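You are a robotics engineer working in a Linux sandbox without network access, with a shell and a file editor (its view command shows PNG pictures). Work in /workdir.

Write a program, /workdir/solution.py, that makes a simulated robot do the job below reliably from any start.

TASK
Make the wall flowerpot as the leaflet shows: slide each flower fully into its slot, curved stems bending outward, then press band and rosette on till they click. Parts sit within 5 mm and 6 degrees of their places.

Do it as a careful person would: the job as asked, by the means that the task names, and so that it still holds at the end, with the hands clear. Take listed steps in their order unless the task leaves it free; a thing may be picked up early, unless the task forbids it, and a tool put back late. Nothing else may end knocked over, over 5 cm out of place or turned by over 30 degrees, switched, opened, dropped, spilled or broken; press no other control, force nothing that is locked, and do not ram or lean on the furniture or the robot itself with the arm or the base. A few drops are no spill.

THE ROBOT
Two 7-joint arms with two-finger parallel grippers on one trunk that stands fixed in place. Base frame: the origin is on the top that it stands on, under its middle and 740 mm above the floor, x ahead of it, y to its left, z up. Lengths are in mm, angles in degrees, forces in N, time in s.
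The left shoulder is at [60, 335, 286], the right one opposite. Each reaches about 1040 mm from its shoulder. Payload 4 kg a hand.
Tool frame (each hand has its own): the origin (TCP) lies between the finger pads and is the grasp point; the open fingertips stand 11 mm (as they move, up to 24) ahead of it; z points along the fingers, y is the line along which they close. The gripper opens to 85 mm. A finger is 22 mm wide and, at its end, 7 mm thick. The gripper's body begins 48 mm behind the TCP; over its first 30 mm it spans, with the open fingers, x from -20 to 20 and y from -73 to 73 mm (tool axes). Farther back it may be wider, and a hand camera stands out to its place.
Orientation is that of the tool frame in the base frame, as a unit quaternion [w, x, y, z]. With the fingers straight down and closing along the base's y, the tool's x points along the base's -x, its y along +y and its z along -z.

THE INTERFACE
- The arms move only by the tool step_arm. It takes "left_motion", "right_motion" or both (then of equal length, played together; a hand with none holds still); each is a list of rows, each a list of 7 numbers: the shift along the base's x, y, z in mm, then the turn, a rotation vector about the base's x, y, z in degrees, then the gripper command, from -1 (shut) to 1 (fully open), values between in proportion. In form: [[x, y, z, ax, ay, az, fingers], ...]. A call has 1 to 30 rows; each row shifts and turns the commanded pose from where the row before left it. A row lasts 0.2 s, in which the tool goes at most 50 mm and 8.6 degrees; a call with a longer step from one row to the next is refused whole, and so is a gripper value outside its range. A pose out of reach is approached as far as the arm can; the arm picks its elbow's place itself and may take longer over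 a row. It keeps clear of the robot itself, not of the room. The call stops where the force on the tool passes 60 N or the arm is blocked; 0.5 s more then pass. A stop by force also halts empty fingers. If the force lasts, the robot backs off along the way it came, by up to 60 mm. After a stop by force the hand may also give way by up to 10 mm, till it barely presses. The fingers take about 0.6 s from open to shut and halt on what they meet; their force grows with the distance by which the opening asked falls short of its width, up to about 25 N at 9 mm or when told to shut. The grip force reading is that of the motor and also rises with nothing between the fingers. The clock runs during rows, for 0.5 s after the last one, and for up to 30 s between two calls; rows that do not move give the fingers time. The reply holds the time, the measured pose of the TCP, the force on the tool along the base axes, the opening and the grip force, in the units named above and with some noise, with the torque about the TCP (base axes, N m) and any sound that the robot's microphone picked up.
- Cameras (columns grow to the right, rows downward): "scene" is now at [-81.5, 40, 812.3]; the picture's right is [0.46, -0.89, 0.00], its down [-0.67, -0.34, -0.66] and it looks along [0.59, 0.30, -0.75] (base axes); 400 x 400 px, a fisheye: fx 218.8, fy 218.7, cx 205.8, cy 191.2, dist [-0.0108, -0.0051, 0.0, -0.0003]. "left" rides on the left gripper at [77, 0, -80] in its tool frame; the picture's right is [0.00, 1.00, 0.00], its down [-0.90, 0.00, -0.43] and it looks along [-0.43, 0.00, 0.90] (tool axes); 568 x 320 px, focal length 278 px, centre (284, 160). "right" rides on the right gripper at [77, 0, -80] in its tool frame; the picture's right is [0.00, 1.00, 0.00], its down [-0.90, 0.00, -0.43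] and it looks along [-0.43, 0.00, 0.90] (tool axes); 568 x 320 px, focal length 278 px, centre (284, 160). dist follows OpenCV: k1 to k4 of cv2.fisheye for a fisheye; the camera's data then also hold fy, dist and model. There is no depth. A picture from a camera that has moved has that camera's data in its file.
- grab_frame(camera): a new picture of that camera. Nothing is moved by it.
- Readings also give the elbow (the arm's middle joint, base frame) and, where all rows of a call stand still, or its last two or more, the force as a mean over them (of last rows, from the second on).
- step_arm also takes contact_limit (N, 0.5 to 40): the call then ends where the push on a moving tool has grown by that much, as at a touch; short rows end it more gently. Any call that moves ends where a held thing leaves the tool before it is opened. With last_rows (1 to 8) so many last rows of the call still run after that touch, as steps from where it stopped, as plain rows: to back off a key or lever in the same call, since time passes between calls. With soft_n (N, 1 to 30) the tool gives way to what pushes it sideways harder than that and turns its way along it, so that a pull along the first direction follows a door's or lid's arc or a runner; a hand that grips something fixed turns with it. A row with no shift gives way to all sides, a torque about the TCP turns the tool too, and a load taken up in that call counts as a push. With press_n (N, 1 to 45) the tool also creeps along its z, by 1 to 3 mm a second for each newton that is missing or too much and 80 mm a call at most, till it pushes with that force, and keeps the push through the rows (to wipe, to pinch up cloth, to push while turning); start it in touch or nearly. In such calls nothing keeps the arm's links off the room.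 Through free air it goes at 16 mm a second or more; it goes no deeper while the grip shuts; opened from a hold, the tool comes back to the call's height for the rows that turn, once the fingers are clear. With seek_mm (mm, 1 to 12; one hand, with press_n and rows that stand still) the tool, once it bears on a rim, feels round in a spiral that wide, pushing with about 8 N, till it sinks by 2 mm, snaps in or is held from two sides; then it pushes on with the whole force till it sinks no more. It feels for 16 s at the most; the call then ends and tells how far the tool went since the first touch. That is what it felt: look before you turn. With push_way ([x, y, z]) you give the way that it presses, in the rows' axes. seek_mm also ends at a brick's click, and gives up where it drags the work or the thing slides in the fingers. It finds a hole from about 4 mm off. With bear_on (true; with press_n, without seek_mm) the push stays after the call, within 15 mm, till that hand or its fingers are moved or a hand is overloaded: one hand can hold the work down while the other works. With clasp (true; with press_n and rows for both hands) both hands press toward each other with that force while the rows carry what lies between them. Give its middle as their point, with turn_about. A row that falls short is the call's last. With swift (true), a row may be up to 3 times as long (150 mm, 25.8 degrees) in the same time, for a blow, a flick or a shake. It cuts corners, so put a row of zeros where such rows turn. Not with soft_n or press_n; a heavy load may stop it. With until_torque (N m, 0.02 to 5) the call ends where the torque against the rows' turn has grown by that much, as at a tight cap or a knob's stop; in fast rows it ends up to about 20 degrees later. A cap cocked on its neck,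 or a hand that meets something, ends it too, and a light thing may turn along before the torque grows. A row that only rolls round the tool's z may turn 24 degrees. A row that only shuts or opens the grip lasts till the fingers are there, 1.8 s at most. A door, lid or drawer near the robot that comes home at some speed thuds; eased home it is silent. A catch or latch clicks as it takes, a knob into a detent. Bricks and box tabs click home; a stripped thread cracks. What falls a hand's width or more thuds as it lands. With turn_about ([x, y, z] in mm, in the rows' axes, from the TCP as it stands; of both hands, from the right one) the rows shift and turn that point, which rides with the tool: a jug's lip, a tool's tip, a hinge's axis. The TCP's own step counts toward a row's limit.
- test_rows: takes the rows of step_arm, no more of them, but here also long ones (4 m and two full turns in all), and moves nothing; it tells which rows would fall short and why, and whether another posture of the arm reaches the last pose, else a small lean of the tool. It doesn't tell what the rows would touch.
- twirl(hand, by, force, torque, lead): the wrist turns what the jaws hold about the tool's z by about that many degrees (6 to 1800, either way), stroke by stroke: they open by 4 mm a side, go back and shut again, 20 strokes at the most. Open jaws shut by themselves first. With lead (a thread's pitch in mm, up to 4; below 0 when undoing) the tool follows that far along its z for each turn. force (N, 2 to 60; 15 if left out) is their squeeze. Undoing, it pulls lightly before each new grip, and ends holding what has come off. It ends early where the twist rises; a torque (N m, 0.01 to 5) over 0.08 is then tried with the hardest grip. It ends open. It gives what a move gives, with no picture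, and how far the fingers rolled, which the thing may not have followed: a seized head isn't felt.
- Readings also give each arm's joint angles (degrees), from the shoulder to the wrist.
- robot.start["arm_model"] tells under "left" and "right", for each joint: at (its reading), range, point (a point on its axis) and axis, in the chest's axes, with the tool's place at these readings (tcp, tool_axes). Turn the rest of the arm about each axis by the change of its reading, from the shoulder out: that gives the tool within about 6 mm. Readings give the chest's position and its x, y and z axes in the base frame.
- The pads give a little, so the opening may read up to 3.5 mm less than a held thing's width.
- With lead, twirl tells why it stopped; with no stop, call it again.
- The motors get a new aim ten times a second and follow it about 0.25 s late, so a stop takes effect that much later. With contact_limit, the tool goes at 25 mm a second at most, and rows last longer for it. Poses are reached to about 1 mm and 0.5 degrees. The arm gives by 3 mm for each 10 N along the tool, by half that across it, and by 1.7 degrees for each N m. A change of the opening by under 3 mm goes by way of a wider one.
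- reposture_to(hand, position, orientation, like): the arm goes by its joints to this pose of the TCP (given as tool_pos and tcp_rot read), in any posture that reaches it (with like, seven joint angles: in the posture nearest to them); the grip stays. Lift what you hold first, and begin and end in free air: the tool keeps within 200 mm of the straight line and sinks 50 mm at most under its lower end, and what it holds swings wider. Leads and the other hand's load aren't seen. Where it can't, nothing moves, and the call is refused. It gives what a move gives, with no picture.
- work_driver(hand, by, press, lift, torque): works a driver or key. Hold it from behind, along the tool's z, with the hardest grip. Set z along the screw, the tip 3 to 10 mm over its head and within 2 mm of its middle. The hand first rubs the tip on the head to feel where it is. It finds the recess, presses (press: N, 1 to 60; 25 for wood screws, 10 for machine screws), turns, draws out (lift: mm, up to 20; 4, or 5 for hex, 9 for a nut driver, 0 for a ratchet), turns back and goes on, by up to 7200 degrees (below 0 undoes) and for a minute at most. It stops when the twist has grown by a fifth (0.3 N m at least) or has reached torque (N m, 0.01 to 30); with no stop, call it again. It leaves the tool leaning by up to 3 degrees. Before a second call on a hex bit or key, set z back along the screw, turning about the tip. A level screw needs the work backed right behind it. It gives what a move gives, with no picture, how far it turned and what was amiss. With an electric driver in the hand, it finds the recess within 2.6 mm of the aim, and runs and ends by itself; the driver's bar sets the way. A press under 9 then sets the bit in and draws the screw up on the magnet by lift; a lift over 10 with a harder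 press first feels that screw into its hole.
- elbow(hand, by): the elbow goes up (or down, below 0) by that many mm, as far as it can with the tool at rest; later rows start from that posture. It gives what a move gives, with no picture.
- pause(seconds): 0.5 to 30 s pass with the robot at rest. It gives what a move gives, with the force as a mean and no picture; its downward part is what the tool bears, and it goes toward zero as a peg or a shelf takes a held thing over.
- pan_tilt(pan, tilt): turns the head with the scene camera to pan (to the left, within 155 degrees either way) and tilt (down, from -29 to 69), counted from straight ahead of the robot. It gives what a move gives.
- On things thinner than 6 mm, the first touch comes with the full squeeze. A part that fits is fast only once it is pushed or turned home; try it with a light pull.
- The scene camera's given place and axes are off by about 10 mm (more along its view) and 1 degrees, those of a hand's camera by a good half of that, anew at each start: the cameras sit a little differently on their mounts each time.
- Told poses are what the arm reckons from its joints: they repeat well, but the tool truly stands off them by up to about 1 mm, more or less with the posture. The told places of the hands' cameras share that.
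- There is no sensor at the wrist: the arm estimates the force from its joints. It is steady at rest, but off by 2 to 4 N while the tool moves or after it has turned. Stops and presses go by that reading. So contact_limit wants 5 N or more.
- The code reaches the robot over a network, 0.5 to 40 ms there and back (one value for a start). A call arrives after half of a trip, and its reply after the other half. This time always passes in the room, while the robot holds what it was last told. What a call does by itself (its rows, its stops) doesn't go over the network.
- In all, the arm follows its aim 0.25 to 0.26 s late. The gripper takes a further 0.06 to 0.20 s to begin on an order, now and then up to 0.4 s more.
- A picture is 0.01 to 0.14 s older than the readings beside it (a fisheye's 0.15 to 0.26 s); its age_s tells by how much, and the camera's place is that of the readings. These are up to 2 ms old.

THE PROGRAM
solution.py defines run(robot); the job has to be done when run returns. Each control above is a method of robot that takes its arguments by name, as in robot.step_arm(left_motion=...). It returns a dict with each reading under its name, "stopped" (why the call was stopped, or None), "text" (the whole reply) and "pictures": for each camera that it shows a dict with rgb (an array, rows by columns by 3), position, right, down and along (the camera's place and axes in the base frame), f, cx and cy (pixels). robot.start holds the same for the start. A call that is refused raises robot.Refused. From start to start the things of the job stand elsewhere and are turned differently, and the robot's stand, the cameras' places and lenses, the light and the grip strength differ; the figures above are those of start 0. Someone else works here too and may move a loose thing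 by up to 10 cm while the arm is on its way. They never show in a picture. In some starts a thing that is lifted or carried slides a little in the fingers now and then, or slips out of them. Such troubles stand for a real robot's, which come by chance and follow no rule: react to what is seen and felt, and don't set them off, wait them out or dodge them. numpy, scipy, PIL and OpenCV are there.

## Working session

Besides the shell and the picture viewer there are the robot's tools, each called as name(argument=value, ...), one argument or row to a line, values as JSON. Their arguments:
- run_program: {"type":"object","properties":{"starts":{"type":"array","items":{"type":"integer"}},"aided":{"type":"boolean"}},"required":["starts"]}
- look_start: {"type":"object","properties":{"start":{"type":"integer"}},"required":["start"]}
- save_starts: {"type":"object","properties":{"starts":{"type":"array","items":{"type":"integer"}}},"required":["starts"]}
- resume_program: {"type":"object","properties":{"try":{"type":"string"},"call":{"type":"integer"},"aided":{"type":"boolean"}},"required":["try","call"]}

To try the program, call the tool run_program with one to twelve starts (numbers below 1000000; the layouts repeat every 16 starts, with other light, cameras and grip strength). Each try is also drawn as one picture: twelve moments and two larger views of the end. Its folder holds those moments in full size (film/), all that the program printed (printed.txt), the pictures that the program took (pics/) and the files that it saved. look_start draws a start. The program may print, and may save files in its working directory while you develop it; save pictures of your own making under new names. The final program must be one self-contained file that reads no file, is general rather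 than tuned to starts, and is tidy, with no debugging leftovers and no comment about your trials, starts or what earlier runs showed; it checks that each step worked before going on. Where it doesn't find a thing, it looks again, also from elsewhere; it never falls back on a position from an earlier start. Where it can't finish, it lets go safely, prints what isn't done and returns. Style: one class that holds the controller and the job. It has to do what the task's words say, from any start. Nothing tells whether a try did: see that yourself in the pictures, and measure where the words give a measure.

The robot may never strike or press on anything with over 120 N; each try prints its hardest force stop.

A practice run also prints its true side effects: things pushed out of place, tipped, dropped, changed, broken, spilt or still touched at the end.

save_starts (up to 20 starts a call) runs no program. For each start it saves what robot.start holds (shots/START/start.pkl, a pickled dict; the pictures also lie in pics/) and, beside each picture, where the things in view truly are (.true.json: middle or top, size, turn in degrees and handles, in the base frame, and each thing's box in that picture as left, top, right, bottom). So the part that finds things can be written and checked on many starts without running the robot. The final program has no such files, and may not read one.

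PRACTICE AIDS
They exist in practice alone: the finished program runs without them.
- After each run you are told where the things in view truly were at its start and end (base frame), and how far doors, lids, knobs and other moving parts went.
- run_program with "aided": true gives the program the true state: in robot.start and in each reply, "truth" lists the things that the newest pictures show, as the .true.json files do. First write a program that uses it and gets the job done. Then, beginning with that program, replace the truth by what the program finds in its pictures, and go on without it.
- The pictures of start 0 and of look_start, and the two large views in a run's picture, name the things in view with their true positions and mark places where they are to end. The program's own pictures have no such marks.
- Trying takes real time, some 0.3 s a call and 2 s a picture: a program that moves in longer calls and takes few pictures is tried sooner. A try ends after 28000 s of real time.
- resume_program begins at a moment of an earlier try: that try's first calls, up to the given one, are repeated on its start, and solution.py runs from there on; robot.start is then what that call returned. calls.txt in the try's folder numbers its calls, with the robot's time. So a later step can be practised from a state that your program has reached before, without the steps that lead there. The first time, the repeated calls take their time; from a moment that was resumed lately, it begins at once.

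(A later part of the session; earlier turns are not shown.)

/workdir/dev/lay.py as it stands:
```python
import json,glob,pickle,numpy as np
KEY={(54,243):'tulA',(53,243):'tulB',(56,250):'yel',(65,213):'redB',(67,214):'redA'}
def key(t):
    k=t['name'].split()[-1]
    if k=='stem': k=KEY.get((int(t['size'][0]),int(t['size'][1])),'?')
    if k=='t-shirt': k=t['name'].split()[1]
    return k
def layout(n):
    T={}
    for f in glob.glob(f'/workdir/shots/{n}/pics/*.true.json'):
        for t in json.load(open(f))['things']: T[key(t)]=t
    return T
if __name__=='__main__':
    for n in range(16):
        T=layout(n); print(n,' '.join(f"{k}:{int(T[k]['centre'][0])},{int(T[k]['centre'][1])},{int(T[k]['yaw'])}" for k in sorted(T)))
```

```bash
cd /workdir && cat src/d_plan.py; cat dev/dbg.py; cat dev/mk.sh; ls dev runs | head -80
```

```text
# ---------------------------------------------------------------- grips

LIFT, HOVER = 65, 60


def grip(x, y, heading, lean, width, opening, floor=0):
    """A grip in a part's frame: the fingertips come down around (x, y), to 3 mm above the floor."""
    stance = np.array([x, y, heading, floor + 3 + 11 * abs(np.sin(np.radians(lean))), lean])
    stance[[0, 1, 3]] -= fingertips(width) * tool_axes(stance)[:, 2]
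    corners = lattice((-12, 0, 12), np.outer((1, -1), opening / 2 + np.array([0, 7, 14])).ravel())
    return {"stance": stance, "width": width, "opening": opening, "at": x,
            "footprint": placed(corners, (x, y, heading))}


def shank_grips(name, leans):
    """Grips just short of the leaf; a positive lean tips the wrist toward the flower's head."""
    return [grip((84 if SLOTS[name] == 0 else 77) - 0.25 * max(lean, 0), 0, heading, lean * sign, 12, 26)
            for lean in leans for heading, sign in ((0, 1), (180, -1))]


def neck_grips(name, leans):
    """Grips between leaf and head, near the point where the flower balances."""
    x, y, bend, width = {0: (149, 0, 0, 12), 16: (136, 2.6, 4.6, 12), 32: (144.5, 9.5, 23, 24)}[abs(SLOTS[name])]
    side = np.sign(SLOTS[name])
    return [grip(x - 0.12 * lean, y * side, bend * side + heading, lean * sign, width, width + 12)
            for lean in leans for heading, sign in ((0, 1), (180, -1))]


GRIPS = {name: neck_grips(name, (0, 20, -20)) + shank_grips(name, (0, 20, -20)) for name in SLOTS}
GRIPS["pot"] = [grip(*CENTRE_PEG[:2], heading, lean, 6, 30, PLATE - 1.5)
                for lean in (0, 12, -12) for heading in range(0, 360, 45)]
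GRIPS["band"] = [grip(-3.7, 0, heading, lean, 28, 44) for lean in (0, 20, -20) for heading in (90, -90)]
GRIPS["rosette"] = [grip(0, 0, heading, lean, 40, 56) for lean in (0, 20, -20) for heading in range(0, 360, 36)]
HOLDS = np.array([grip(-17, 0, way + heading, lean * sign, 60, 60, PLATE - 3)["stance"] for lean in (20, 35)
                  for way in (180, 140, 220, 100, 260) for heading, sign in ((0, 1), (180, -1))])


# ---------------------------------------------------------------- the table

CELL, CORNER, CELLS = 10, np.array([-200, -900]), (90, 220)
LEVELS = np.arange(0, 301, 30)


def cell_of(points):
    index = np.rint((points[..., :2] - CORNER) / CELL).astype(int)
    return np.clip(index[..., 0], 0, CELLS[0] - 1), np.clip(index[..., 1], 0, CELLS[1] - 1)


def chart_table(views, poses):
    """The table's front edge, and at each level the distance to what stands there besides the parts.

    Nothing reaches up to a point through which some view sees the bare table. The chart also holds the
    stances that the arms turn out not to reach, and the leeway by which a plan may cut its margins.
    """
    cells = lattice(*map(np.arange, CELLS)) * CELL + CORNER
    bodies = np.vstack([placed(PARTS[name]["body"], pose) for name, pose in poses.items()])
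    clear = np.zeros((len(LEVELS), len(cells)), bool)
    for view in views:
        bare = (view["label"] == TABLE).astype(np.uint8)
        for height in (0, 15, 30):
            for u, v in project(view, np.c_[bodies, np.full(len(bodies), height)]):
                cv2.circle(bare, (round(u), round(v)), 7, 1, -1)
        bare = cv2.morphologyEx(cv2.medianBlur(bare, 7), cv2.MORPH_OPEN, np.ones((11, 11), np.uint8))
        for k, level in enumerate(LEVELS):
            clear[k] |= label_at({"label": bare}, project(view, np.c_[cells, np.full(len(cells), level)])) == 1
    clear, (x, y) = np.logical_or.accumulate(clear).reshape(-1, *CELLS), cells.T.reshape(2, *CELLS)
    among = (y[0] > bodies[:, 1].min()) & (y[0] < bodies[:, 1].max())
    edge = np.percentile(np.where(ndimage.binary_opening(clear[0], np.ones((9, 1))), x, 0).max(0)[among], 30)
    end = bodies[:, 1].max() + 10
    clear |= (x >= edge - CELL) | ((y > end) & (x > 100))
    for cx, cy, radius in COLUMNS:
        clear &= np.hypot(x - cx, y - cy) > radius
    return {"edge": edge, "end": end, "barred": {hand: [] for hand in SIDE}, "leeway": 0,
            "room": np.array([ndimage.distance_transform_edt(level) * CELL - CELL / 2 for level in clear])}


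def room(table, points, height=0):
    """How far points at a height are from what stands on the table."""
    level = np.clip(height / LEVELS[1], 0, len(LEVELS) - 1).astype(int)
    return table["room"][(level, *cell_of(points))] + 0.9 * table["leeway"]


def support(table, name, poses):
    """How far a part's weight bears inside the table's edge."""
    if name in SLOTS:
        return table["edge"] - compose(poses, BALANCE[name])[..., 0]
    return table["edge"] - placed(0.8 * PARTS[name]["body"][::4], poses)[..., 0].max(-1)


def fits_on_table(table, name, poses):
    body = placed(PARTS[name]["body"][::4], poses)
    return ((support(table, name, poses) > 18 - table["leeway"] / 2) & (room(table, body).min(-1) > 15)
            & (body[..., 1].max(-1) < table["end"] + table["leeway"]))


def attainable(table, hand, stances):
    """Which stances the arm can take, clear of the room and of the other arm at rest."""
    stances, leeway = np.asarray(stances, float), table["leeway"]
    fine = np.array(posture(hand, stances, leeway)[1])
    for barred in table["barred"][hand]:
        fine &= (np.abs(wrap(stances - barred, np.array([1e4, 1e4, 360, 1e4, 360]))) > (20, 20, 12, 20, 4)).any(-1)
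    if fine.any():
        balls = arm_balls(hand, stances[fine])
        body = balls[:, 1:len(HAND_BALLS)]
        other = arm_balls(OTHER_HAND[hand], rest(OTHER_HAND[hand]))
        to_columns = np.linalg.norm(balls[:, :len(HAND_BALLS), None, :2] - COLUMNS[:, :2], axis=-1)
        fine[fine] = (((room(table, body, body[..., 2] - 0.7 * body[..., 3]) - body[..., 3]).min(-1) > 5)
                      & (to_columns - HAND_BALLS[:, 3:] > KEEP_OUT - leeway / 2).all((-1, -2))
                      & (gap_between(balls, other) > 18 - leeway))
    return fine


def can_grip(table, hand, grip, poses):
    stances = stance_at(poses, grip["stance"])
    fine = attainable(table, hand, stances) & (room(table, placed(grip["footprint"], poses)).min(-1) > 0)
    fine[fine] = attainable(table, hand, raised(stances[fine], HOVER + PLATE))
    return fine


# ---------------------------------------------------------------- planning

def work_zone(pot, name):
    """The points of the table that the step with this part needs for itself."""
    if name not in SLOTS:
        return placed(PARTS["pot"]["body"] * (1.2, 1.05), pot)
    shape = np.vstack([PARTS[name]["body"][::2], GRIPS[name][0]["footprint"], shank_grips(name, [0])[0]["footprint"]])
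    radii = np.linspace(SEATED, mouth_radius(name, 6) + 10, 6)
    return np.concatenate([placed(shape, in_lane(pot, name, radius)) for radius in radii], -2)


def in_the_way(points, poses, margin):
    tree = cKDTree(points)
    return [name for name, pose in poses.items() if tree.query(placed(PARTS[name]["body"], pose))[0].min() < margin]


def lane_view(pot, name, heading):
    """Stances from which both the pot and the flower in its lane are seen."""
    middle = in_lane(pot, name, 185)
    return viewpoints(middle, [heading], (15, 5, 25, -5), 300)


def plan_slide(table, pot, name):
    """The best way to slide a flower in while the other hand holds the pot down, or None."""
    holds, best = stance_at(pot, HOLDS), None
    ends = np.array([lane_start(pot, name), in_lane(pot, name, SEATED)])
    for hand, holder in OTHER_HAND.items():
        usable = holds[attainable(table, holder, np.array([holds, raised(holds, HOVER)])).all(0)]
        if not len(usable):
            continue
        holder_balls = arm_balls(holder, usable)
        for shank, neck in zip(shank_grips(name, (0, 15)), neck_grips(name, (0, 15))):
            if not (can_grip(table, hand, shank, ends).all() and can_grip(table, hand, neck, ends[1:]).all()):
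                continue
            stances = np.vstack([stance_at(ends, shank["stance"]), stance_at(ends[1:], neck["stance"])])
            views = lane_view(pot, name, stances[0, 2])
            views = views[attainable(table, hand, views)]
            if not len(views) or np.ptp(posture(hand, stances)[0][:, 6]) > 90:
                continue
            balls = arm_balls(hand, np.vstack([stances, raised(stances, HOVER)]))
            gaps = gap_between(balls[:, None], holder_balls).min(0)
            view_gaps = gap_between(arm_balls(hand, views)[:, None],
                                    np.concatenate([holder_balls, arm_balls(holder, raised(usable, HOVER))], 1))
            gaps = np.minimum(gaps, view_gaps.max(0))
            merits = np.minimum(gaps, 45) - 0.5 * abs(shank["stance"][4]) - 0.2 * np.abs(usable[:, 4])
            k = merits.argmax()
            if gaps[k] > 18 - table["leeway"] and (best is None or merits[k] > best["merit"]):
                best = {"hand": hand, "shank": shank, "neck": neck, "hold": usable[k], "merit": merits[k],
                        "view": views[(view_gaps[:, k] >= min(gaps[k], 30)).argmax()]}
    return best


def grips_at(table, name, pose):
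    """The ways to grip a part at a pose, the plainest first: (hand, grip)."""
    return [(hand, grip) for grip in GRIPS[name] for hand in SIDE if can_grip(table, hand, grip, pose[None])[0]]


def choose_site(table, poses):
    """Where to build: room for all flowers, work for both hands, and few parts to move away."""
    sites = np.vstack([poses["pot"], lattice(np.arange(40, table["edge"], 15), np.arange(-400, table["end"], 20),
                                             np.arange(-180, 180, 7.5))])
    sites = sites[fits_on_table(table, "pot", sites)]
    for name in SLOTS:
        sites = sites[fits_on_table(table, name, lane_start(sites, name))]
        sites = sites[fits_on_table(table, name, in_lane(sites, name, SEATED))]
    for name in SLOTS:
        sites = sites[np.any([np.any([posture(hand, stance_at(in_lane(sites, name, 110), shank["stance"]))[1]
                                      for shank in shank_grips(name, (0, 15))], 0)
                              & np.any([posture(holder, stance_at(sites, hold))[1] for hold in HOLDS], 0)
                              for hand, holder in OTHER_HAND.items()], 0)]
    slack = np.min([np.minimum(support(table, name, lane_start(sites, name)),
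                               room(table, placed(PARTS[name]["body"][::4], lane_start(sites, name))).min(-1))
                    for name in SLOTS], 0)
    order, costs = list(PARTS), -np.minimum(slack, 50) / 20
    for k, name in enumerate(order[1:], 1):
        others = cKDTree(placed(PARTS[name]["body"], poses[name]))
        zone = np.vstack([work_zone((0, 0, 0), step)[::9] for step in order[:k]])
        costs += others.query(placed(zone, sites), distance_upper_bound=20)[0].min(-1) < 20
    found = []
    for k in np.argsort(costs):
        if len(found) >= 6 or (found and costs[k] > min(found)[0] + 0.5):
            break
        merits = []
        for name in reversed(SLOTS):
            plan = plan_slide(table, sites[k], name)
            if plan is None:
                break
            merits.append(plan["merit"])
        else:
            if all(grips_at(table, name, compose(sites[k], ON_PEGS.get(name, (0, 0, 0))))
                   for name in ("pot", *ON_PEGS)):
                found.append((costs[k] + (41 - min(merits)) / 20, k))
    return sites[min(found)[1]] if found else None


def between(start, end, share):
    """Stances on the straight way from one to another, turning the short way round."""
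    change = end - start
    change[..., 2] = wrap(change[..., 2])
    return start[..., None, :] + share[:, None] * change[..., None, :]


def plan_way(table, hand, name, grip, start, goal):
    """Stances through which a lifted part stays over the table and clear of what stands on it, or None."""
    first, last = raised(stance_at([start, goal], grip["stance"]), LIFT)
    grid = lattice(np.arange(100, table["edge"], 35), np.arange(-400, table["end"], 50), np.arange(-180, 180, 30))
    stops = np.vstack([first, np.c_[grid, np.tile(first[3:], (len(grid), 1))]])
    stops = stops[posture(hand, stops, table["leeway"])[1] | (np.arange(len(stops)) == 0)]
    lengths = sum(np.hypot(*(stops - end)[:, :2].T) + np.abs(wrap((stops - end)[:, 2])) for end in (first, last))
    lengths[0] = 0
    in_hand = relative(grip["stance"], (0, 0, 0))
    for batch in np.split(stops[np.argsort(lengths)], (1, 30, 100, 200, 400, 700))[:-1]:
        share = np.linspace(0, 1, 16)
        ways = np.concatenate([between(first, batch, share), between(batch, last, share)], 1)
        loads = compose(ways[..., :3], in_hand)
        slack = np.minimum(room(table, placed(PARTS[name]["body"][::4], loads), LIFT).min(-1),
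                           support(table, name, loads))
        fine = ((slack >= np.minimum(15, slack[:, [0, -1]].min(-1, keepdims=True) - 1)).all(-1)
                & (np.abs(np.diff(posture(hand, ways)[0][..., 6])) < 60).all(-1))
        fine[fine] = attainable(table, hand, ways[fine]).all(-1)
        if fine.any():
            return np.array([first, batch[fine.argmax()], last])
    return None


def grips_for(table, name, poses):
    """The ways to pick a part up where it lies, or None: (hand, grip, parts under the fingers)."""
    others = {other: pose for other, pose in poses.items() if other != name}
    ways = [(hand, grip, in_the_way(placed(grip["footprint"], poses[name]), others, 5))
            for hand, grip in grips_at(table, name, poses[name])]
    return sorted(ways, key=lambda way: len(way[2])) or None


def plan_carry(table, name, start, goal, ways):
    """How to take a part to a goal in one go, or None."""
    for hand, grip, *_ in ways:
        if can_grip(table, hand, grip, goal[None])[0]:
            way = plan_way(table, hand, name, grip, start, goal)
            if way is not None:
                return {"hand": hand, "grip": grip, "goal": goal, "way": way}
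    return None


def plan_parking(table, name, poses, reserved, final, ways):
    """How to put a part down at a free spot from which it can later be taken to its final pose, or None."""
    taken = np.zeros(CELLS, bool)
    for points in reserved + [placed(PARTS[n]["body"], pose) for n, pose in poses.items() if n != name]:
        taken[cell_of(points)] = True
    free = ndimage.distance_transform_edt(~ndimage.binary_closing(taken)) * CELL
    turns = [0] if name == "rosette" else np.arange(-180, 180, 15)
    spots = lattice(np.arange(20, table["edge"] + 20, 20), np.arange(-500, table["end"], 20), poses[name][2] + np.array(turns))
    spots = spots[fits_on_table(table, name, spots) & (support(table, name, spots) > 35)]
    shape = np.vstack([PARTS[name]["body"][::3], GRIPS[name][0]["footprint"]])
    slack = free[cell_of(placed(shape, spots))].min(-1)
    costs = (np.hypot(*(spots - poses[name])[:, :2].T) + np.abs(wrap(spots[:, 2] - poses[name][2]))
             - 12 * np.minimum(slack, 40))
    spots = spots[slack >= 20][np.argsort(costs[slack >= 20])]
    onward = grips_at(table, name, final)
    for batch in np.split(spots, range(200, len(spots), 200)) if ways and onward else ():
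        for options in (ways, onward):
            batch = batch[np.any([can_grip(table, *option[:2], batch) for option in options], 0)]
        for spot in batch[:40:5]:
            if plan_carry(table, name, spot, final, [way for way in onward if can_grip(table, *way, spot[None])[0]]):
                plan = plan_carry(table, name, poses[name], spot, ways)
                if plan:
                    return plan
    return None


# ---- practice-only logging
import pickle, time, traceback
_f = open('log.txt', 'w'); _n = [0, 0]; _depth = [0]
def _fmt(x):
    if isinstance(x, np.ndarray): return '[' + ' '.join(f'{v:.1f}' for v in x.ravel()[:15]) + ']'
    if isinstance(x, (float, np.floating)): return f'{x:.2f}'
    if isinstance(x, dict): return '{' + ' '.join(f'{k}={_fmt(v)}' for k, v in x.items() if k in ('hand', 'goal', 'stance', 'grip', 'hold', 'merit', 'pose', 'score', 'seen', 'spread', 'crowding', 'left', 'right')) + '}'
    return str(x)
def LOG(*a): print('  ' * _depth[0] + ' '.join(map(_fmt, a)), file=_f, flush=True)
class _R:
    def __init__(s, r): s.r = r; s.start = r.start; s.Refused = r.Refused; s.truth = None
    def __getattr__(s, k):
        def call(**kw):
            try: o = getattr(s.r, k)(**kw)
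            except s.r.Refused as e: LOG('REFUSED', k, kw.get('position'), e); raise
            _n[1] += 1
            if k == 'grab_frame': s.truth = o.get('truth'); return o
            h = kw.get('hand') or ('left' if 'left_motion' in kw else 'right')
            ex = {q: v for q, v in o.items() if q not in s.start and q != 'truth' and 'mean force' not in q and 'joints allow' not in q and 'still press' not in q and 'stopped in' not in q}
            LOG('.', _n[1], k[:4], h[0], o['clock'], o[h + '_tool_pos'], 'F', o[h + '_wrist_force'], 'op', o[h + '_opening'], *[f'{q}={v}' for q, v in kw.items() if q in ('contact_limit', 'press_n', 'seek_mm')], *(['STOP', o['stopped'].split('): ')[-1][:45]] if o['stopped'] else []), *([str(ex)] if ex else []))
            return o
        return call
def _trace(name):
    g = getattr(Florist, name)
    def w(self, *a, **k):
        LOG('>', name, *a); _depth[0] += 1
        if name == 'advance': pickle.dump({q: v for q, v in self.__dict__.items() if q not in ('robot', 'state')}, open(f'state{_n[1]}.pkl', 'wb')); LOG('@call', _n[1])
        try: r = g(self, *a, **k)
        except (InterruptedError, LookupError) as e:
            if name == 'advance': LOG('SETBACK', repr(e), *([traceback.format_exc()] if type(e) not in (InterruptedError, LookupError) else []))
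            raise
        finally: _depth[0] -= 1
        if name == 'review': LOG('REVIEW pot', self.poses['pot'], *[f'{k[:1]}{k.split()[1][:1]} {_fmt(self.offset(k))}{self.error(k):.1f}' for k in SLOTS], *[f'{k} {_fmt(relative(self.goal(k), self.poses[k]))}' for k in self.clicked])
        if r is not None and name != 'advance': LOG('<', name, r)
        if name == 'survey': LOG('mounts', self.mounts, 'edge', self.table['edge'], *[f'{k} {_fmt(v)}' for k, v in self.poses.items()])
        if name == 'watch_lane': LOG('OFFSET', a[0], self.offset(a[0]), 'pot', self.poses['pot'])
        return r
    setattr(Florist, name, w)
for _k in 'survey find take carry put_down hold_pot watch_lane slide_in press_on put_aside advance bring review straighten push let_go take_back aim_at_pegs'.split():
    if hasattr(Florist, _k): _trace(_k)
_shoot = Florist.shoot
def _s(self, hand):
    shot = _shoot(self, hand); nm = f'p{_n[0]:03d}'; _n[0] += 1
    pickle.dump({'shot': shot, 'mount': self.mounts[hand], 'truth': self.robot.truth, 'poses': dict(self.poses)}, open(nm + '.pkl', 'wb')); LOG('pic', nm, hand)
    return shot
Florist.shoot = _s
_follow = follow
def follow(view, name, pose, lift=0, *a, **k):
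    f = _follow(view, name, pose, lift, *a, **k); LOG('fit', name, f, 'moved', relative(pose, f['pose']), 'lift', float(lift)); return f
_run = run
def run(robot):
    try: _run(_R(robot))
    except Exception: LOG(traceback.format_exc()); print("EXC", traceback.format_exc()[-150:])
cd /workdir; cat src/[a-e]_*.py > final.py; cat final.py dev/dbg.py $1 > solution.py; python -m py_compile solution.py
dev:
ba.py
ctl0.py
dbg.py
e1.py
e10.py
e11.py
e12.py
e13.py
e14.py
e15.py
e16.py
e2.py
e3.py
e4.py
e5.py
e6.py
e7.py
e8.py
e9.py
lay.py
lg.sh
mk.sh
mk_tables.py
mkres.sh
mont.py
pr.sh
res.py
sub.py
t.py
tables.pkl
v2.npy
vis.py
xl2.py
xlib.py

runs:
002_start1
003_start6
004_start2
005_start2
006_start2
007_start2
008_start2
009_start2
010_start2
011_start2
012_start0
012_start1
012_start2
012_start3
012_start4
012_start5
012_start6
012_start7
013_start10
013_start11
013_start12
013_start13
013_start14
013_start15
013_start8
013_start9
014_start0
014_start1
014_start2
014_start3
014_start4
014_start5
014_start6
014_start7
015_start0
015_start2
016_start0
016_start2
017_start0
018_start10
019_start0
020_start0
021_start0
```

```bash
cd /workdir && ls runs/024_start0 | head -20; ls runs/024_start0/film; ls runs/*.png 2>/dev/null | tail; cat dev/lg.sh; cat /tmp/t15.py; cat /tmp/t16.py; cat dev/t.py; nproc; free -g
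```

```text
calls.txt
film
film.png
log.txt
p000.pkl
p001.pkl
p002.pkl
p003.pkl
p004.pkl
p005.pkl
p006.pkl
p007.pkl
p008.pkl
p009.pkl
p010.pkl
p011.pkl
p012.pkl
p013.pkl
p014.pkl
p015.pkl
00_0s.png
01_54s.png
02_88s.png
03_149s.png
04_210s.png
05_268s.png
06_381s.png
07_473s.png
08_652s.png
09_897s.png
10_1000s.png
11_1141s.png
# condensed log: lg.sh run [width]
grep -v "^ *pic" /workdir/runs/$1/log.txt | grep -E "> bring|> carry|> straighten|STOP|heard|False|REFUSED|Error|line [0-9]|put_aside|TRUE|SETBACK|REVIEW|take_back" | sed -E 's/^ +//; s/grip=\{stance=//' | cut -c1-${2:-170}
exec(open('/workdir/dev/t.py').read())
import re
MID={'yellow aster':(125,0),'left tulip':(121.5,21),'right tulip':(121.5,-20.5),'left aster':(106.5,26.5),'right aster':(107,-27.5)}
for run in sys.argv[1:]:
    L=open(f'runs/{run}/log.txt').read().split('\n'); ctx=''; E={}
    for i,l in enumerate(L):
        m=re.match(r' *> (review|watch_lane|hold_pot|take|aim_at|find)',l)
        if m: ctx=m.group(1)
        m=re.match(r' *pic (p\d+) (\w+)',l)
        if m and ctx in('review',):
            T=true_poses(pickle.load(open(f'runs/{run}/{m.group(1)}.pkl','rb'))['truth']); F={}
            for k in L[i+1:i+10]:
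                q=re.match(r' *fit (.*) \{pose=\[(.*?)\]',k)
                if not q: break
                F[q.group(1)]=np.array(q.group(2).split(),float)
            if 'pot' not in T: continue
            key=(m.group(2),round(wrap(stance_of(*pickle.load(open(f'runs/{run}/{m.group(1)}.pkl','rb'))['shot']['tool'])[2]-T['pot'][2])/20)*20,'band' in F)
            e={'pot':relative(T['pot'],F['pot'])}
            for n in F:
                if n in SLOTS and n in T: e[n]=relative(compose(T[n],(*MID[n],0)),compose(F[n],(*MID[n],0)))
                elif n in T and n!='pot': e[n]=relative(T[n],F[n])
            E.setdefault(key,[]).append(e)
    for k,es in E.items(): print(run,k,len(es),*[f"{''.join(w[0] for w in n.split())} {np.mean([e[n] for e in es if n in e],0).round(1)}" for n in es[0] if n!='rosette'])
exec(open('/workdir/dev/t.py').read())
import re
run=sys.argv[1]; L=open(f'runs/{run}/log.txt').read().split('\n'); ctx=''; out=[]
for i,l in enumerate(L):
    m=re.match(r' *> (review|watch_lane|hold_pot|aim_at|push|slide_in)',l)
    if m: ctx=m.group(1)
    if m and ctx=='slide_in': out.append('\n')
    m=re.match(r' *pic (p\d+) (\w+)',l)
    if m and ctx in('review','watch_lane','aim_at'):
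        T=true_poses(pickle.load(open(f'runs/{run}/{m.group(1)}.pkl','rb'))['truth'])
        if 'pot' in T: out.append(ctx[0]+':%d,%d,%d'%tuple(T['pot']))
print(*out)
import sys,glob,pickle,time,os,types
sys.path.insert(0,'/workdir/dev')
for f in sorted(glob.glob('/workdir/src/[a-d]_*.py')): exec(compile(open(f).read(),f,'exec'))
np.set_printoptions(suppress=True,linewidth=200,precision=2)
NAME={'yel':'yellow aster','tulA':'left tulip','tulB':'right tulip','redB':'left aster','redA':'right aster','flowerpot':'pot','band':'band','rosette':'rosette'}
TIPB={'yel':(0,-125),'redB':(26.5,-106.5),'redA':(-27.5,-107),'tulA':(21,-121.5),'tulB':(-20.5,-121.5),'band':(0,3)}
from lay import key as tkey
def true_poses(things):
    out={}
    for t in things or []:
        k=tkey(t)
        if k in NAME: out[NAME[k]]=compose((*t['centre'][:2],t['yaw']),(*TIPB.get(k,(0,0)),90))
    return out
def q2R(q): return Rotation.from_quat([*q[1:],q[0]]).as_matrix()
def loadv(f,mount=None,hand=None):
    d=pickle.load(open(f,'rb'))
    if 'shot' in d: shot=d['shot']
    else:
        s=d['state']; p=d['pic']; h=hand or min(('left','right'),key=lambda h:np.linalg.norm(np.subtract(s[h+'_tool_pos'],p['position'])))
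        B=[COLUMN_BALLS]+[np.c_[np.linspace(shoulder(k),s[k+'_elbow'],7),np.full(7,56)] for k in SIDE]
        shot=dict(hand=h,picture=p,tool=(np.array(s[h+'_tool_pos']),q2R(s[h+'_tcp_rot'])),opening=s[h+'_opening'],robot=np.vstack(B))
    if mount is None: mount=d.get('mount',np.zeros(6))
    if isinstance(mount,dict): mount=mount[shot['hand']]
    v=make_view(shot,mount); v['truth']=true_poses(d.get('truth')); v['d']=d; return v
PAL=np.array([(0,0,90),(120,120,120),(255,0,0),(255,100,200),(255,230,0),(255,130,0),(0,200,0),(130,70,20),(255,255,255),(0,0,0),(0,90,90)],np.uint8)
def draw(v,fits={},lab=True,s=1):
    im=(255*(v['rgb']/255)**.7).astype(np.uint8); im=cv2.resize(im,None,fx=s,fy=s,interpolation=cv2.INTER_CUBIC)
    hid=cv2.resize((v['label']==HIDDEN).astype(np.uint8),None,fx=s,fy=s,interpolation=0); im[cv2.morphologyEx(hid,cv2.MORPH_GRADIENT,np.ones((2,2)))>0]=(0,160,160)
    for n,f in fits.items():
        e=f['edges']; err=edge_errors(v,e,f['pose'])[0] if len(e) else []
        for (x,y),r in zip((e[:,:2]+.5)*s,err): cv2.circle(im,(int(x),int(y)),0 if s<2 else 1,(0,255,255) if abs(r)<.7 else (255,0,255),-1)
        x,y=project(v,np.r_[f['pose'][:2],15])*s
        cv2.putText(im,f"{n[:7]} {f['score']:.2f}",(int(np.clip(x,0,480*s)),int(np.clip(y,10,315*s))),0,.4,(255,255,0))
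    return np.hstack([im,cv2.resize(PAL[v['label']],None,fx=s,fy=s,interpolation=0)]) if lab else im
def sheet(ims,cols,out='/tmp/m.png'):
    ims=list(ims); ims+=[ims[0]*0]*(-len(ims)%cols)
    cv2.imwrite(out,np.vstack([np.hstack(ims[i:i+cols]) for i in range(0,len(ims),cols)])[:,:,::-1])
COL={RED:(220,0,0),PINK:(255,100,200),YELLOW:(220,190,0),WHITE:(0,150,255)}
def plot(table,poses,site=None,s=.3,txt='',extra=()):
    h=(table['room']<0).sum(0); im=np.stack([np.where(h>0,200-h*12,255)]*3,-1).astype(np.uint8)
    im=cv2.resize(im,None,fx=10*s,fy=10*s,interpolation=0); P=lambda p:(int((p[1]-CORNER[1]+5)*s),int((p[0]-CORNER[0]+5)*s))
    cv2.line(im,P((table['edge'],-900)),P((table['edge'],table['end'])),(0,0,0))
    if site is not None:
        for n in ('pot',*SLOTS):
            for p in work_zone(site,n): cv2.circle(im,P(p),0,(120,220,120),-1)
    for n,q in poses.items():
        for p in placed(PARTS[n]['body'],q): cv2.circle(im,P(p),0,COL[PARTS[n]['colour']],-1)
    for p in extra: cv2.circle(im,P(p),1,(0,0,255),-1)
    im=np.ascontiguousarray(im[int(60*s):int(720*s),int(350*s):int(2020*s)][::-1,::-1]); cv2.putText(im,txt,(3,12),0,.4,(0,0,200)); im[-1]=0; im[:,-1]=0; return im
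2
               total        used        free      shared  buff/cache   available
Mem:               3           0           3           0           0           3
Swap:              0           0           0
```

View /workdir/start0/pics/000_scene.png

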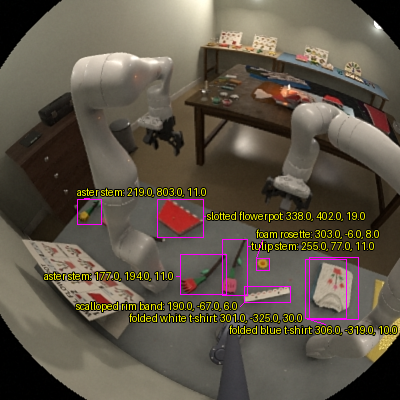

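```bash
cd /workdir && sh dev/lg.sh 024_start0 230 | cut -c1-230; python /tmp/t15.py 024_start0 024_start1 024_start2; python /tmp/t16.py 024_start0
```

```text
> bring pot
> carry pot {hand=left [-19.0 0.0 0.0 54.7 0.0]} goal=[325.0 520.0 112.5]}
> bring yellow aster
> put_aside right tulip
> carry right tulip {hand=left [136.0 -2.6 -4.6 27.1 0.0]} goal=[460.0 480.0 -117.0]}
> bring yellow aster
> carry yellow aster {hand=left [149.0 0.0 0.0 27.1 0.0]} goal=[298.6 577.7 112.9]}
> bring yellow aster
> bring left tulip
> carry left tulip {hand=left [136.0 2.6 4.6 27.1 0.0]} goal=[262.8 565.9 128.9]}
> bring left tulip
. 170 step r 392.10 [327.8, 494.5, 54.9] F [-0.7, -0.6, -0.2] op 60.00 STOP the held thing left the tool; the commanded p
> bring right tulip
> carry right tulip {hand=left [136.0 -2.6 -4.6 27.1 0.0]} goal=[335.4 599.5 97.2]}
> bring right tulip
. 227 step r 497.30 [329.6, 498.4, 52.9] F [0.3, 2.3, 0.6] op 60.00 STOP the held thing left the tool; the commanded p
> bring left aster
> put_aside left aster
> carry left aster {hand=left [149.5 12.6 23.0 28.9 20.0]} goal=[180.0 420.0 105.8]}
> bring left aster
> carry left aster {hand=left [80.2 0.0 0.0 29.4 20.0]} goal=[221.1 552.9 144.7]}
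. 256 step l 549.30 [155.4, 599.4, 32.1] F [-1.6, 2.2, 1.7] op 11.90 contact_limit=8 STOP the force on the tool changed by as much as w
> bring left aster
> bring right aster
> carry right aster {hand=left [139.5 -6.4 157.0 28.9 20.0]} goal=[377.6 619.0 81.7]}
> bring right aster
. 356 step r 735.70 [331.0, 499.8, 60.3] F [0.4, 0.7, 0.7] op 60.00 STOP the held thing left the tool; the commanded p
REVIEW pot [327.2 523.6 113.5] ya [2.5 -0.6 1.7]3.9 lt [1.7 -2.0 0.8]2.6 rt [3.2 -0.5 0.1]3.3 la [1.1 -0.8 0.3]1.4 ra [4.7 -0.8 -0.4]5.0
> bring right aster
REVIEW pot [326.7 524.4 113.5] ya [1.4 -1.9 2.2]3.0 lt [0.7 -2.4 1.1]2.4 rt [2.2 -0.9 0.2]2.4 la [0.2 -1.1 0.6]1.1 ra [3.8 -0.9 -0.5]4.3
> straighten yellow aster
> straighten left tulip
> straighten right tulip
> straighten right aster
REVIEW pot [326.6 522.8 113.7] ya [1.6 -0.5 -0.1]1.8 lt [1.2 -0.4 -0.4]1.7 rt [2.0 0.7 -0.5]2.1 la [1.1 -0.9 -0.1]1.6 ra [2.2 -1.6 0.2]2.7
> straighten right aster
REVIEW pot [326.3 522.1 113.3] ya [2.3 -1.5 0.4]2.8 lt [1.6 -1.4 0.0]2.1 rt [3.0 0.3 -0.1]3.0 la [1.1 -0.8 -0.1]1.4 ra [1.0 -1.7 1.0]2.0
> straighten yellow aster
> straighten right tulip
REVIEW pot [326.1 521.5 113.1] ya [0.3 -0.1 0.0]0.3 lt [1.6 -1.7 0.2]2.4 rt [0.7 -0.8 0.7]1.1 la [1.7 -1.2 0.1]2.1 ra [1.4 -1.0 0.9]1.8
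> straighten left aster
REVIEW pot [325.9 520.4 113.5] ya [1.4 -0.8 -0.4]2.2 lt [2.6 -1.5 -0.6]3.8 rt [1.8 -0.9 0.1]2.0 la [0.5 0.1 -0.5]1.1 ra [2.5 -1.1 0.4]2.7
> straighten left tulip
REVIEW pot [325.4 520.4 113.5] ya [1.0 -1.1 -0.3]2.0 lt [0.0 -0.8 0.1]0.8 rt [1.4 -1.4 0.1]2.0 la [-0.2 0.4 -0.6]0.8 ra [2.2 -1.8 0.5]2.9
> bring band
> carry band {hand=left [-3.7 0.0 90.0 26.3 0.0]} goal=[311.0 553.4 113.5]}
. 516 step l 1064.50 [314.8, 552.1, 54.9] F [0.6, -1.3, 10.0] op 26.10 press_n=12 {'heard': 'snap'}
REVIEW pot [326.8 520.3 113.3] ya [1.7 0.2 -0.1]1.7 lt [1.2 -0.9 0.7]1.5 rt [2.1 0.1 0.4]2.3 la [1.2 0.5 -0.1]1.2 ra [2.5 -1.1 1.1]2.8 band [0.3 -0.4 0.2]
> bring rosette
> carry rosette {hand=left [0.0 0.0 0.0 25.0 0.0]} goal=[334.3 502.8 113.3]}
. 541 step l 1119.00 [336.0, 503.8, 53.0] F [-2.9, -1.3, 12.8] op 40.90 press_n=12 {'heard': 'snap'}
REVIEW pot [327.6 519.4 113.4] ya [3.1 0.5 -0.1]3.1 lt [2.5 -0.8 0.6]2.6 rt [3.0 0.3 0.5]3.3 la [2.4 0.4 -0.3]2.5 ra [3.0 -1.1 1.3]3.4 band [0.6 -0.3 0.1] rosette [1.8 -0.3 -0.4]
024_start0 ('left', 0, False) 7 p [-1.   0.4 -0.4] ya [-1.1 -0.7 -0. ] lt [-1.7  1.2  0.4] rt [-1.7 -1.9 -0.5] la [-0.4 -0.4 -0.1] ra [-0.9 -0.4  0.1]
024_start0 ('left', 180, False) 5 p [-0.1  0.5 -0.4] ya [-0.8 -0.9 -0.1] lt [-1.   1.1  0.2] rt [-1.2 -1.9 -0.4] la [ 0.2 -0.3 -0.2] ra [-0.6 -0.7 -0.1]
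024_start0 ('left', -180, False) 2 p [-0.3  0.2  0.2] ya [-0.9 -0.9 -0.1] lt [-1.1  1.7  0.2] rt [-1.4 -2.1 -0.5] la [-0.2 -0.1 -0.3] ra [-0.7 -0.1  0. ]
024_start0 ('left', 0, True) 2 p [-1.4  0.8  0.2] ya [-1.2 -0.5  0.2] lt [-1.4  1.  -0.1] rt [-1.4 -1.9 -0.3] la [-0.2 -0.2  0.1] ra [-0.9 -0.3  0. ] b [-0.6  0.5 -0.5]
024_start0 ('left', -180, True) 2 p [-0.5  0.5  0.5] ya [-1.2 -0.9  0.2] lt [-0.9  0.6 -0.1] rt [-1.  -2.  -0.2] la [ 0.3 -0.4  0.1] ra [-0.6 -0.3 -0.1] b [-0.8  0.4 -0.6]
024_start1 ('left', 0, False) 3 p [-1.6  0.2 -0.2] ya [-3.6 -0.5 -0. ] lt [-4.7  1.7  0.7] rt [-4.1 -1.4 -0.1] la [-2.3  0.4  0. ] ra [-2.6  0.  -0.1]
024_start1 ('left', 180, False) 2 p [-0.6  0.5 -0.1] ya [-3.3  0.1  0.2] lt [-3.9  2.2  0.7] rt [-3.7 -1.   0.4] la [-1.5  1.7 -0.2] ra [-2.2 -0.1 -0. ]
024_start1 ('left', -180, False) 1 p [-0.7  0.5  0.1] ya [-3.6 -0.5  0.3] lt [-3.3  2.8 -0.1] rt [-3.1 -1.3 -0.3] la [-1.1  1.4 -0.6] ra [-2.9  0.2  0. ]
024_start1 ('left', 0, True) 2 p [-1.   0.7 -0.4] ya [-3.9 -0.5 -0.1] lt [-4.3  2.5  0.2] rt [-4.3 -1.1 -0.6] la [-2.2  0.6  0.1] ra [-2.7  0.4 -0.3] b [-2.   0.3 -0.1]
024_start1 ('left', 180, True) 2 p [-1.1  0.8  0. ] ya [-3.9 -0.1  0. ] lt [-3.6  3.1 -0.1] rt [-3.9 -0.9 -0.3] la [-1.4  1.7 -0.3] ra [-2.7  0.4 -0.2] b [-2.4  0.7  0. ]
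024_start2 ('left', 0, False) 5 p [ 0.6 -2.   0.2] ya [-0.1 -3.   0.1] lt [-1.2 -0.7  0.5] rt [ 0.  -2.9 -0.4] la [-0.4 -2.2 -0.2] ra [ 1.1 -0.5 -0.4]
024_start2 ('left', 180, False) 1 p [ 1.  -1.7 -0.1] ya [-0.2 -2.7 -0.5] lt [-0.  -0.9  0.6] rt [ 0.5 -2.6 -0.4] la [ 0.4 -1.8  0.1] ra [ 1.1 -0.7 -0.3]
024_start2 ('right', 0, False) 3 p [-1.2  1.3  0.3] ya [-1.   0.5  0.2] lt [-1.3  3.   0.3] rt [-2.2  0.1 -0.2] la [ 0.2  1.3 -0.1] ra [-1.4  1.2  0.3]
024_start2 ('right', -180, False) 3 p [-0.7 -0.9  0.4] ya [-0.5 -1.3  0.2] lt [-1.3  1.2  0. ] rt [-0.6 -1.7 -0. ] la [-0.4 -0.3 -0.5] ra [ 0.6 -0.8  0.2]
024_start2 ('left', -180, False) 4 p [ 0.9 -1.8  0.3] ya [ 0.1 -2.6  0.3] lt [-0.7 -0.4  0.2] rt [ 0.1 -2.4 -0.2] la [ 0.4 -1.7 -0.6] ra [ 1.1 -0.5  0.1]
024_start2 ('left', 0, True) 1 p [ 0.7 -2.1 -0.1] ya [-0.1 -3.1  0.2] lt [-1.3 -0.7  0.6] rt [ 0.4 -2.5 -0.1] la [-0.3 -2.8 -0.2] ra [ 1.7 -0.9  0. ] b [ 0.9 -1.5 -0.1]
024_start2 ('left', 180, True) 1 p [ 1.  -2.  -0.2] ya [-0.2 -3.1  0.3] lt [-0.9 -0.5  0.4] rt [ 0.4 -2.2  0.1] la [ 0.4 -2.3 -0.2] ra [ 1.7 -1.1  0.3] b [ 1.  -1.5 -0.1]
024_start2 ('right', 0, True) 1 p [-2.   0.8 -0.4] ya [-1.7  0.5  0. ] lt [-1.8  3.   0.5] rt [-2.  -0.2 -0.6] la [-0.4  1.3 -0.3] ra [-1.6  1.1  0.3] b [-1.2  0.9 -0.4]
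024_start2 ('right', -180, True) 1 p [-1.1 -1.2 -0.3] ya [-0.8 -1.5  0.1] lt [-1.4  0.9  0.3] rt [-0.2 -2.1 -0.3] la [-0.7 -0.4 -0.6] ra [ 0.8 -0.5  0.1] b [-0.8 -0.8 -0.4]

 w:324,519,113 w:324,521,113 w:324,521,113 w:324,521,113 w:324,521,113 w:324,521,113 
 w:324,521,113 w:325,523,113 w:325,524,113 w:326,524,113 w:325,522,113 w:325,522,113 w:325,522,113 
 w:325,522,113 w:326,524,113 w:326,524,113 w:326,525,113 w:325,524,113 w:325,524,113 w:325,524,113 w:325,524,113 w:325,524,113 w:325,524,113 
 w:325,524,113 w:326,525,113 w:326,525,114 w:327,525,114 w:327,524,114 w:327,524,114 w:327,524,114 
 w:327,524,114 w:327,526,114 w:328,527,114 w:328,527,114 r:327,524,114 r:327,524,114 
 w:327,524,114 w:328,526,114 r:327,525,114 r:327,525,114 r:327,524,114 r:327,524,114 r:326,523,113 r:326,523,113 r:326,522,113 r:326,522,113 r:326,521,114 r:326,521,114 r:326,521,114 r:326,521,114 r:326,521,114 r:326,521,114 a:326,521,114 r:327,521,113 r:327,521,113 r:327,521,113 r:327,521,113 a:327,521,113 r:328,521,113 r:328,521,113
```

View /workdir/runs/024_start0/film.png

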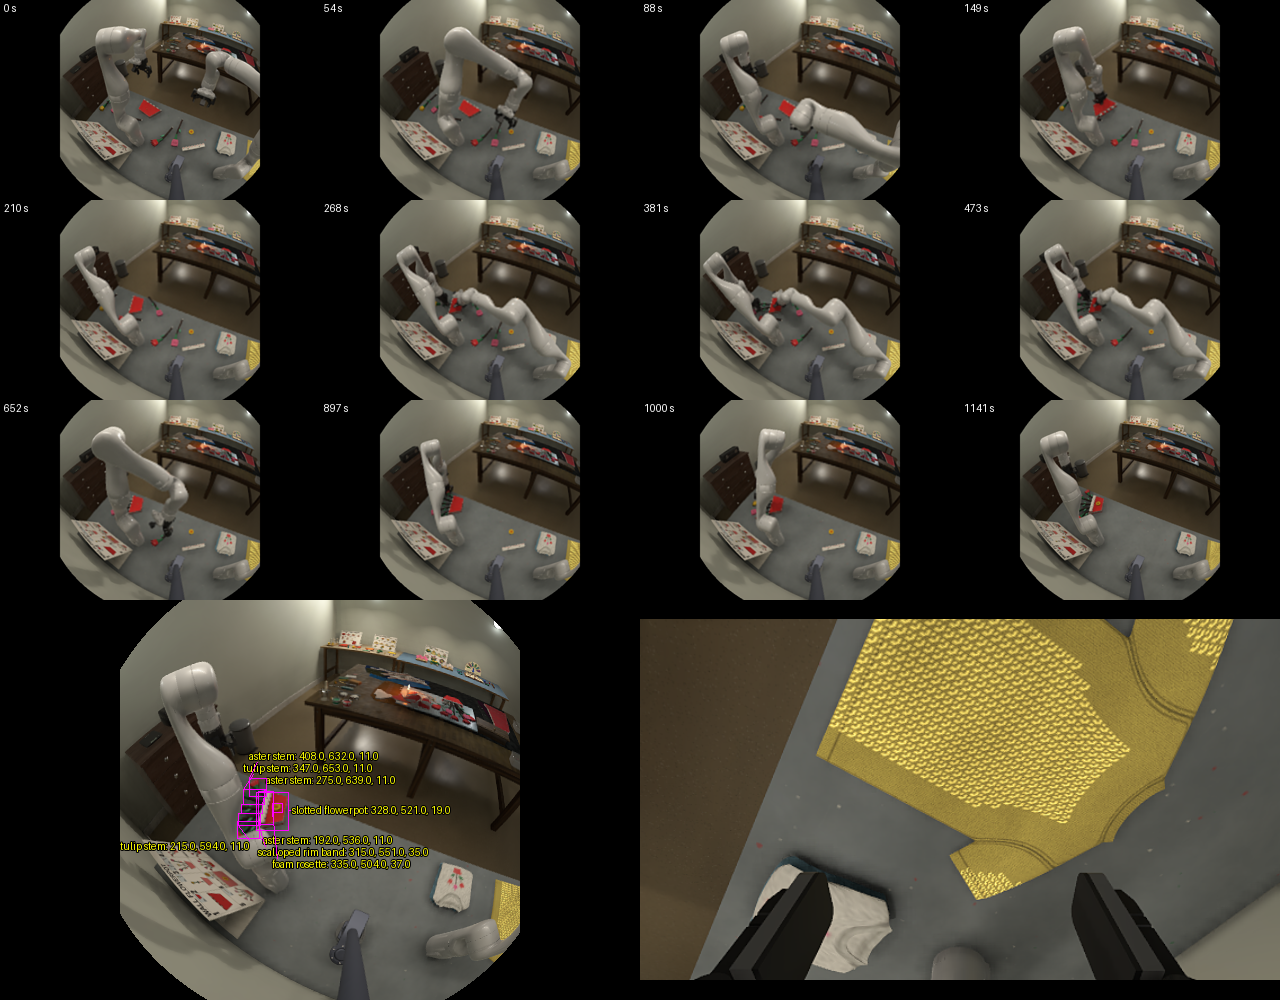

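```bash
cd /workdir && awk '/> slide_in right tulip/,/> bring left aster/' runs/024_start0/log.txt | cut -c1-190 | head -90
```

```text
    > slide_in right tulip
      > watch_lane right tulip {hand=left hold=[329.3 497.9 -106.8 50.4 35.0] merit=30.50}
        . 192 repo l 446.30 [329.9, 645.4, 218.1] F [-1.8, 1.3, 0.0] op 85.30
        pic p041 left
        fit pot {pose=[324.8 521.8 112.9] score=0.97 seen=0.97 spread=0.38} moved [-1.4 1.6 -0.3] lift 0.00
        fit right tulip {pose=[337.3 603.0 98.5] score=0.89 seen=0.70 spread=0.41} moved [0.9 -0.8 0.3] lift 0.00
      OFFSET right tulip [74.9 -3.1 1.6] pot [324.8 521.8 112.9]
      > hold_pot right [329.3 497.9 -106.8 50.4 35.0]
        . 194 repo r 453.00 [329.3, 498.0, 109.4] F [-1.2, 0.0, -0.5] op 60.00
        pic p042 right
        fit pot {pose=[324.8 522.6 113.0] score=0.91 seen=0.83 spread=0.24} moved [0.7 -0.3 0.2] lift 0.00
        . 196 step r 454.00 [329.3, 498.5, 62.7] F [-0.8, -1.2, 0.2] op 60.00
        . 197 step r 456.10 [329.7, 498.8, 50.5] F [-0.8, 0.5, 2.8] op 60.30 contact_limit=6
        . 198 step r 457.80 [330.3, 500.3, 50.2] F [-0.1, -2.5, 9.1] op 61.20 press_n=10
      > watch_lane right tulip {hand=left hold=[329.3 497.9 -106.8 50.4 35.0] merit=30.50}
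        . 199 repo l 458.50 [329.8, 645.5, 218.2] F [-0.5, 2.5, -0.4] op 85.30
        pic p043 left
        fit pot {pose=[325.7 524.0 112.8] score=0.87 seen=0.81 spread=0.47} moved [1.0 -1.4 -0.2] lift 0.00
        fit right tulip {pose=[337.4 602.9 98.6] score=0.89 seen=0.70 spread=0.40} moved [-0.0 -0.1 0.0] lift 0.00
      OFFSET right tulip [72.8 -1.9 1.8] pot [325.7 524.0 112.8]
      > push left right tulip {stance=[79.5 -0.0 180.0 29.1 -15.0]} 76.88
        > take left right tulip {stance=[79.5 -0.0 180.0 29.1 -15.0]}
          . 201 repo l 462.00 [325.4, 681.0, 88.7] F [-0.9, -1.5, 0.5] op 85.30
          pic p044 left
          fit right tulip {pose=[337.0 603.0 98.3] score=0.77 seen=0.45 spread=0.27} moved [0.1 0.4 -0.2] lift 0.00
          . 203 step l 463.10 [325.4, 681.1, 89.0] F [-1.0, -1.8, -0.4] op 26.40
          . 204 step l 464.10 [325.6, 681.8, 55.4] F [-1.6, 0.0, 1.1] op 26.40
          . 205 step l 465.60 [325.3, 681.3, 29.1] F [0.0, -0.1, 1.0] op 26.40 contact_limit=8
          . 206 step l 466.70 [325.4, 681.4, 29.2] F [0.4, -0.3, 0.9] op 11.90
        . 207 step l 467.40 [326.5, 682.1, 29.7] F [0.8, -0.9, -0.5] op 11.90
        . 208 step l 472.60 [333.4, 614.9, 30.1] F [2.1, 3.6, -0.5] op 11.90 contact_limit=9
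        . 209 step l 473.70 [332.8, 614.4, 29.1] F [-0.5, 1.9, -0.3] op 26.10
        . 210 step l 474.80 [332.5, 614.6, 90.0] F [0.7, -0.4, -2.7] op 26.10
        . 211 step l 476.10 [332.7, 615.0, 89.5] F [0.9, -0.4, -0.9] op 85.30
      > watch_lane right tulip {hand=left hold=[329.3 497.9 -106.8 50.4 35.0] merit=30.50}
        . 212 repo l 479.30 [329.4, 645.3, 218.2] F [-0.3, 3.4, -2.5] op 85.30
        pic p045 left
        fit pot {pose=[324.9 524.2 112.6] score=0.88 seen=0.81 spread=0.45} moved [0.4 0.6 -0.2] lift 0.00
        fit right tulip {pose=[342.7 535.3 97.3] score=0.96 seen=0.91 spread=0.48} moved [-1.2 0.2 0.6] lift 0.00
      OFFSET right tulip [4.8 0.2 0.6] pot [324.9 524.2 112.6]
      > push left right tulip {stance=[140.4 -3.1 175.4 29.1 -15.0]} 69
        > take left right tulip {stance=[140.4 -3.1 175.4 29.1 -15.0]}
          . 214 repo l 482.60 [327.7, 674.8, 88.9] F [-0.7, -0.8, 0.4] op 85.30
          pic p046 left
          fit right tulip {pose=[342.8 535.5 97.4] score=0.88 seen=0.67 spread=0.31} moved [0.3 -0.1 0.1] lift 0.00
          . 216 step l 484.00 [327.7, 674.7, 89.2] F [-0.3, -1.0, -0.2] op 24.10
          . 217 step l 484.90 [328.0, 675.1, 54.8] F [-1.0, 1.6, 0.3] op 24.10
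          . 218 step l 486.60 [328.0, 674.5, 29.3] F [1.0, -0.9, 0.3] op 24.10 contact_limit=8
          . 219 step l 487.70 [328.0, 674.5, 29.5] F [0.8, -0.9, 0.0] op 13.60
        . 220 step l 488.40 [330.1, 675.5, 29.6] F [0.4, -1.8, -0.7] op 13.60
        . 221 step l 489.50 [330.9, 670.0, 29.7] F [-0.9, 3.8, 0.7] op 13.60 contact_limit=9
        . 222 step l 490.60 [330.5, 668.7, 29.6] F [1.1, 1.2, -0.9] op 24.10
        . 223 step l 491.80 [330.7, 669.0, 89.5] F [1.3, 0.7, 0.0] op 24.10
        . 224 step l 493.10 [330.7, 669.1, 89.6] F [1.5, 1.1, 0.2] op 85.30
      > watch_lane right tulip {hand=left hold=[329.3 497.9 -106.8 50.4 35.0] merit=30.50}
        . 225 repo l 496.30 [329.3, 645.0, 217.9] F [0.3, 3.4, -1.7] op 85.30
        pic p047 left
        fit pot {pose=[325.2 524.2 112.7] score=0.89 seen=0.81 spread=0.45} moved [-0.1 -0.3 0.1] lift 0.00
        fit right tulip {pose=[343.4 530.6 96.6] score=0.96 seen=0.90 spread=0.51} moved [1.8 0.3 -0.0] lift 0.00
      OFFSET right tulip [0.1 0.3 -0.0] pot [325.2 524.2 112.7]
      . 227 step r 497.30 [329.6, 498.4, 52.9] F [0.3, 2.3, 0.6] op 60.00 STOP the held thing left the tool; the commanded p
      . 228 step r 498.20 [329.5, 497.5, 109.2] F [0.7, 2.6, -2.7] op 60.30
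      . 229 repo r 505.20 [289.9, -690.0, 300.0] F [-1.0, 1.2, -0.2] op 60.00
> advance
  @call 229
  > bring left aster
```

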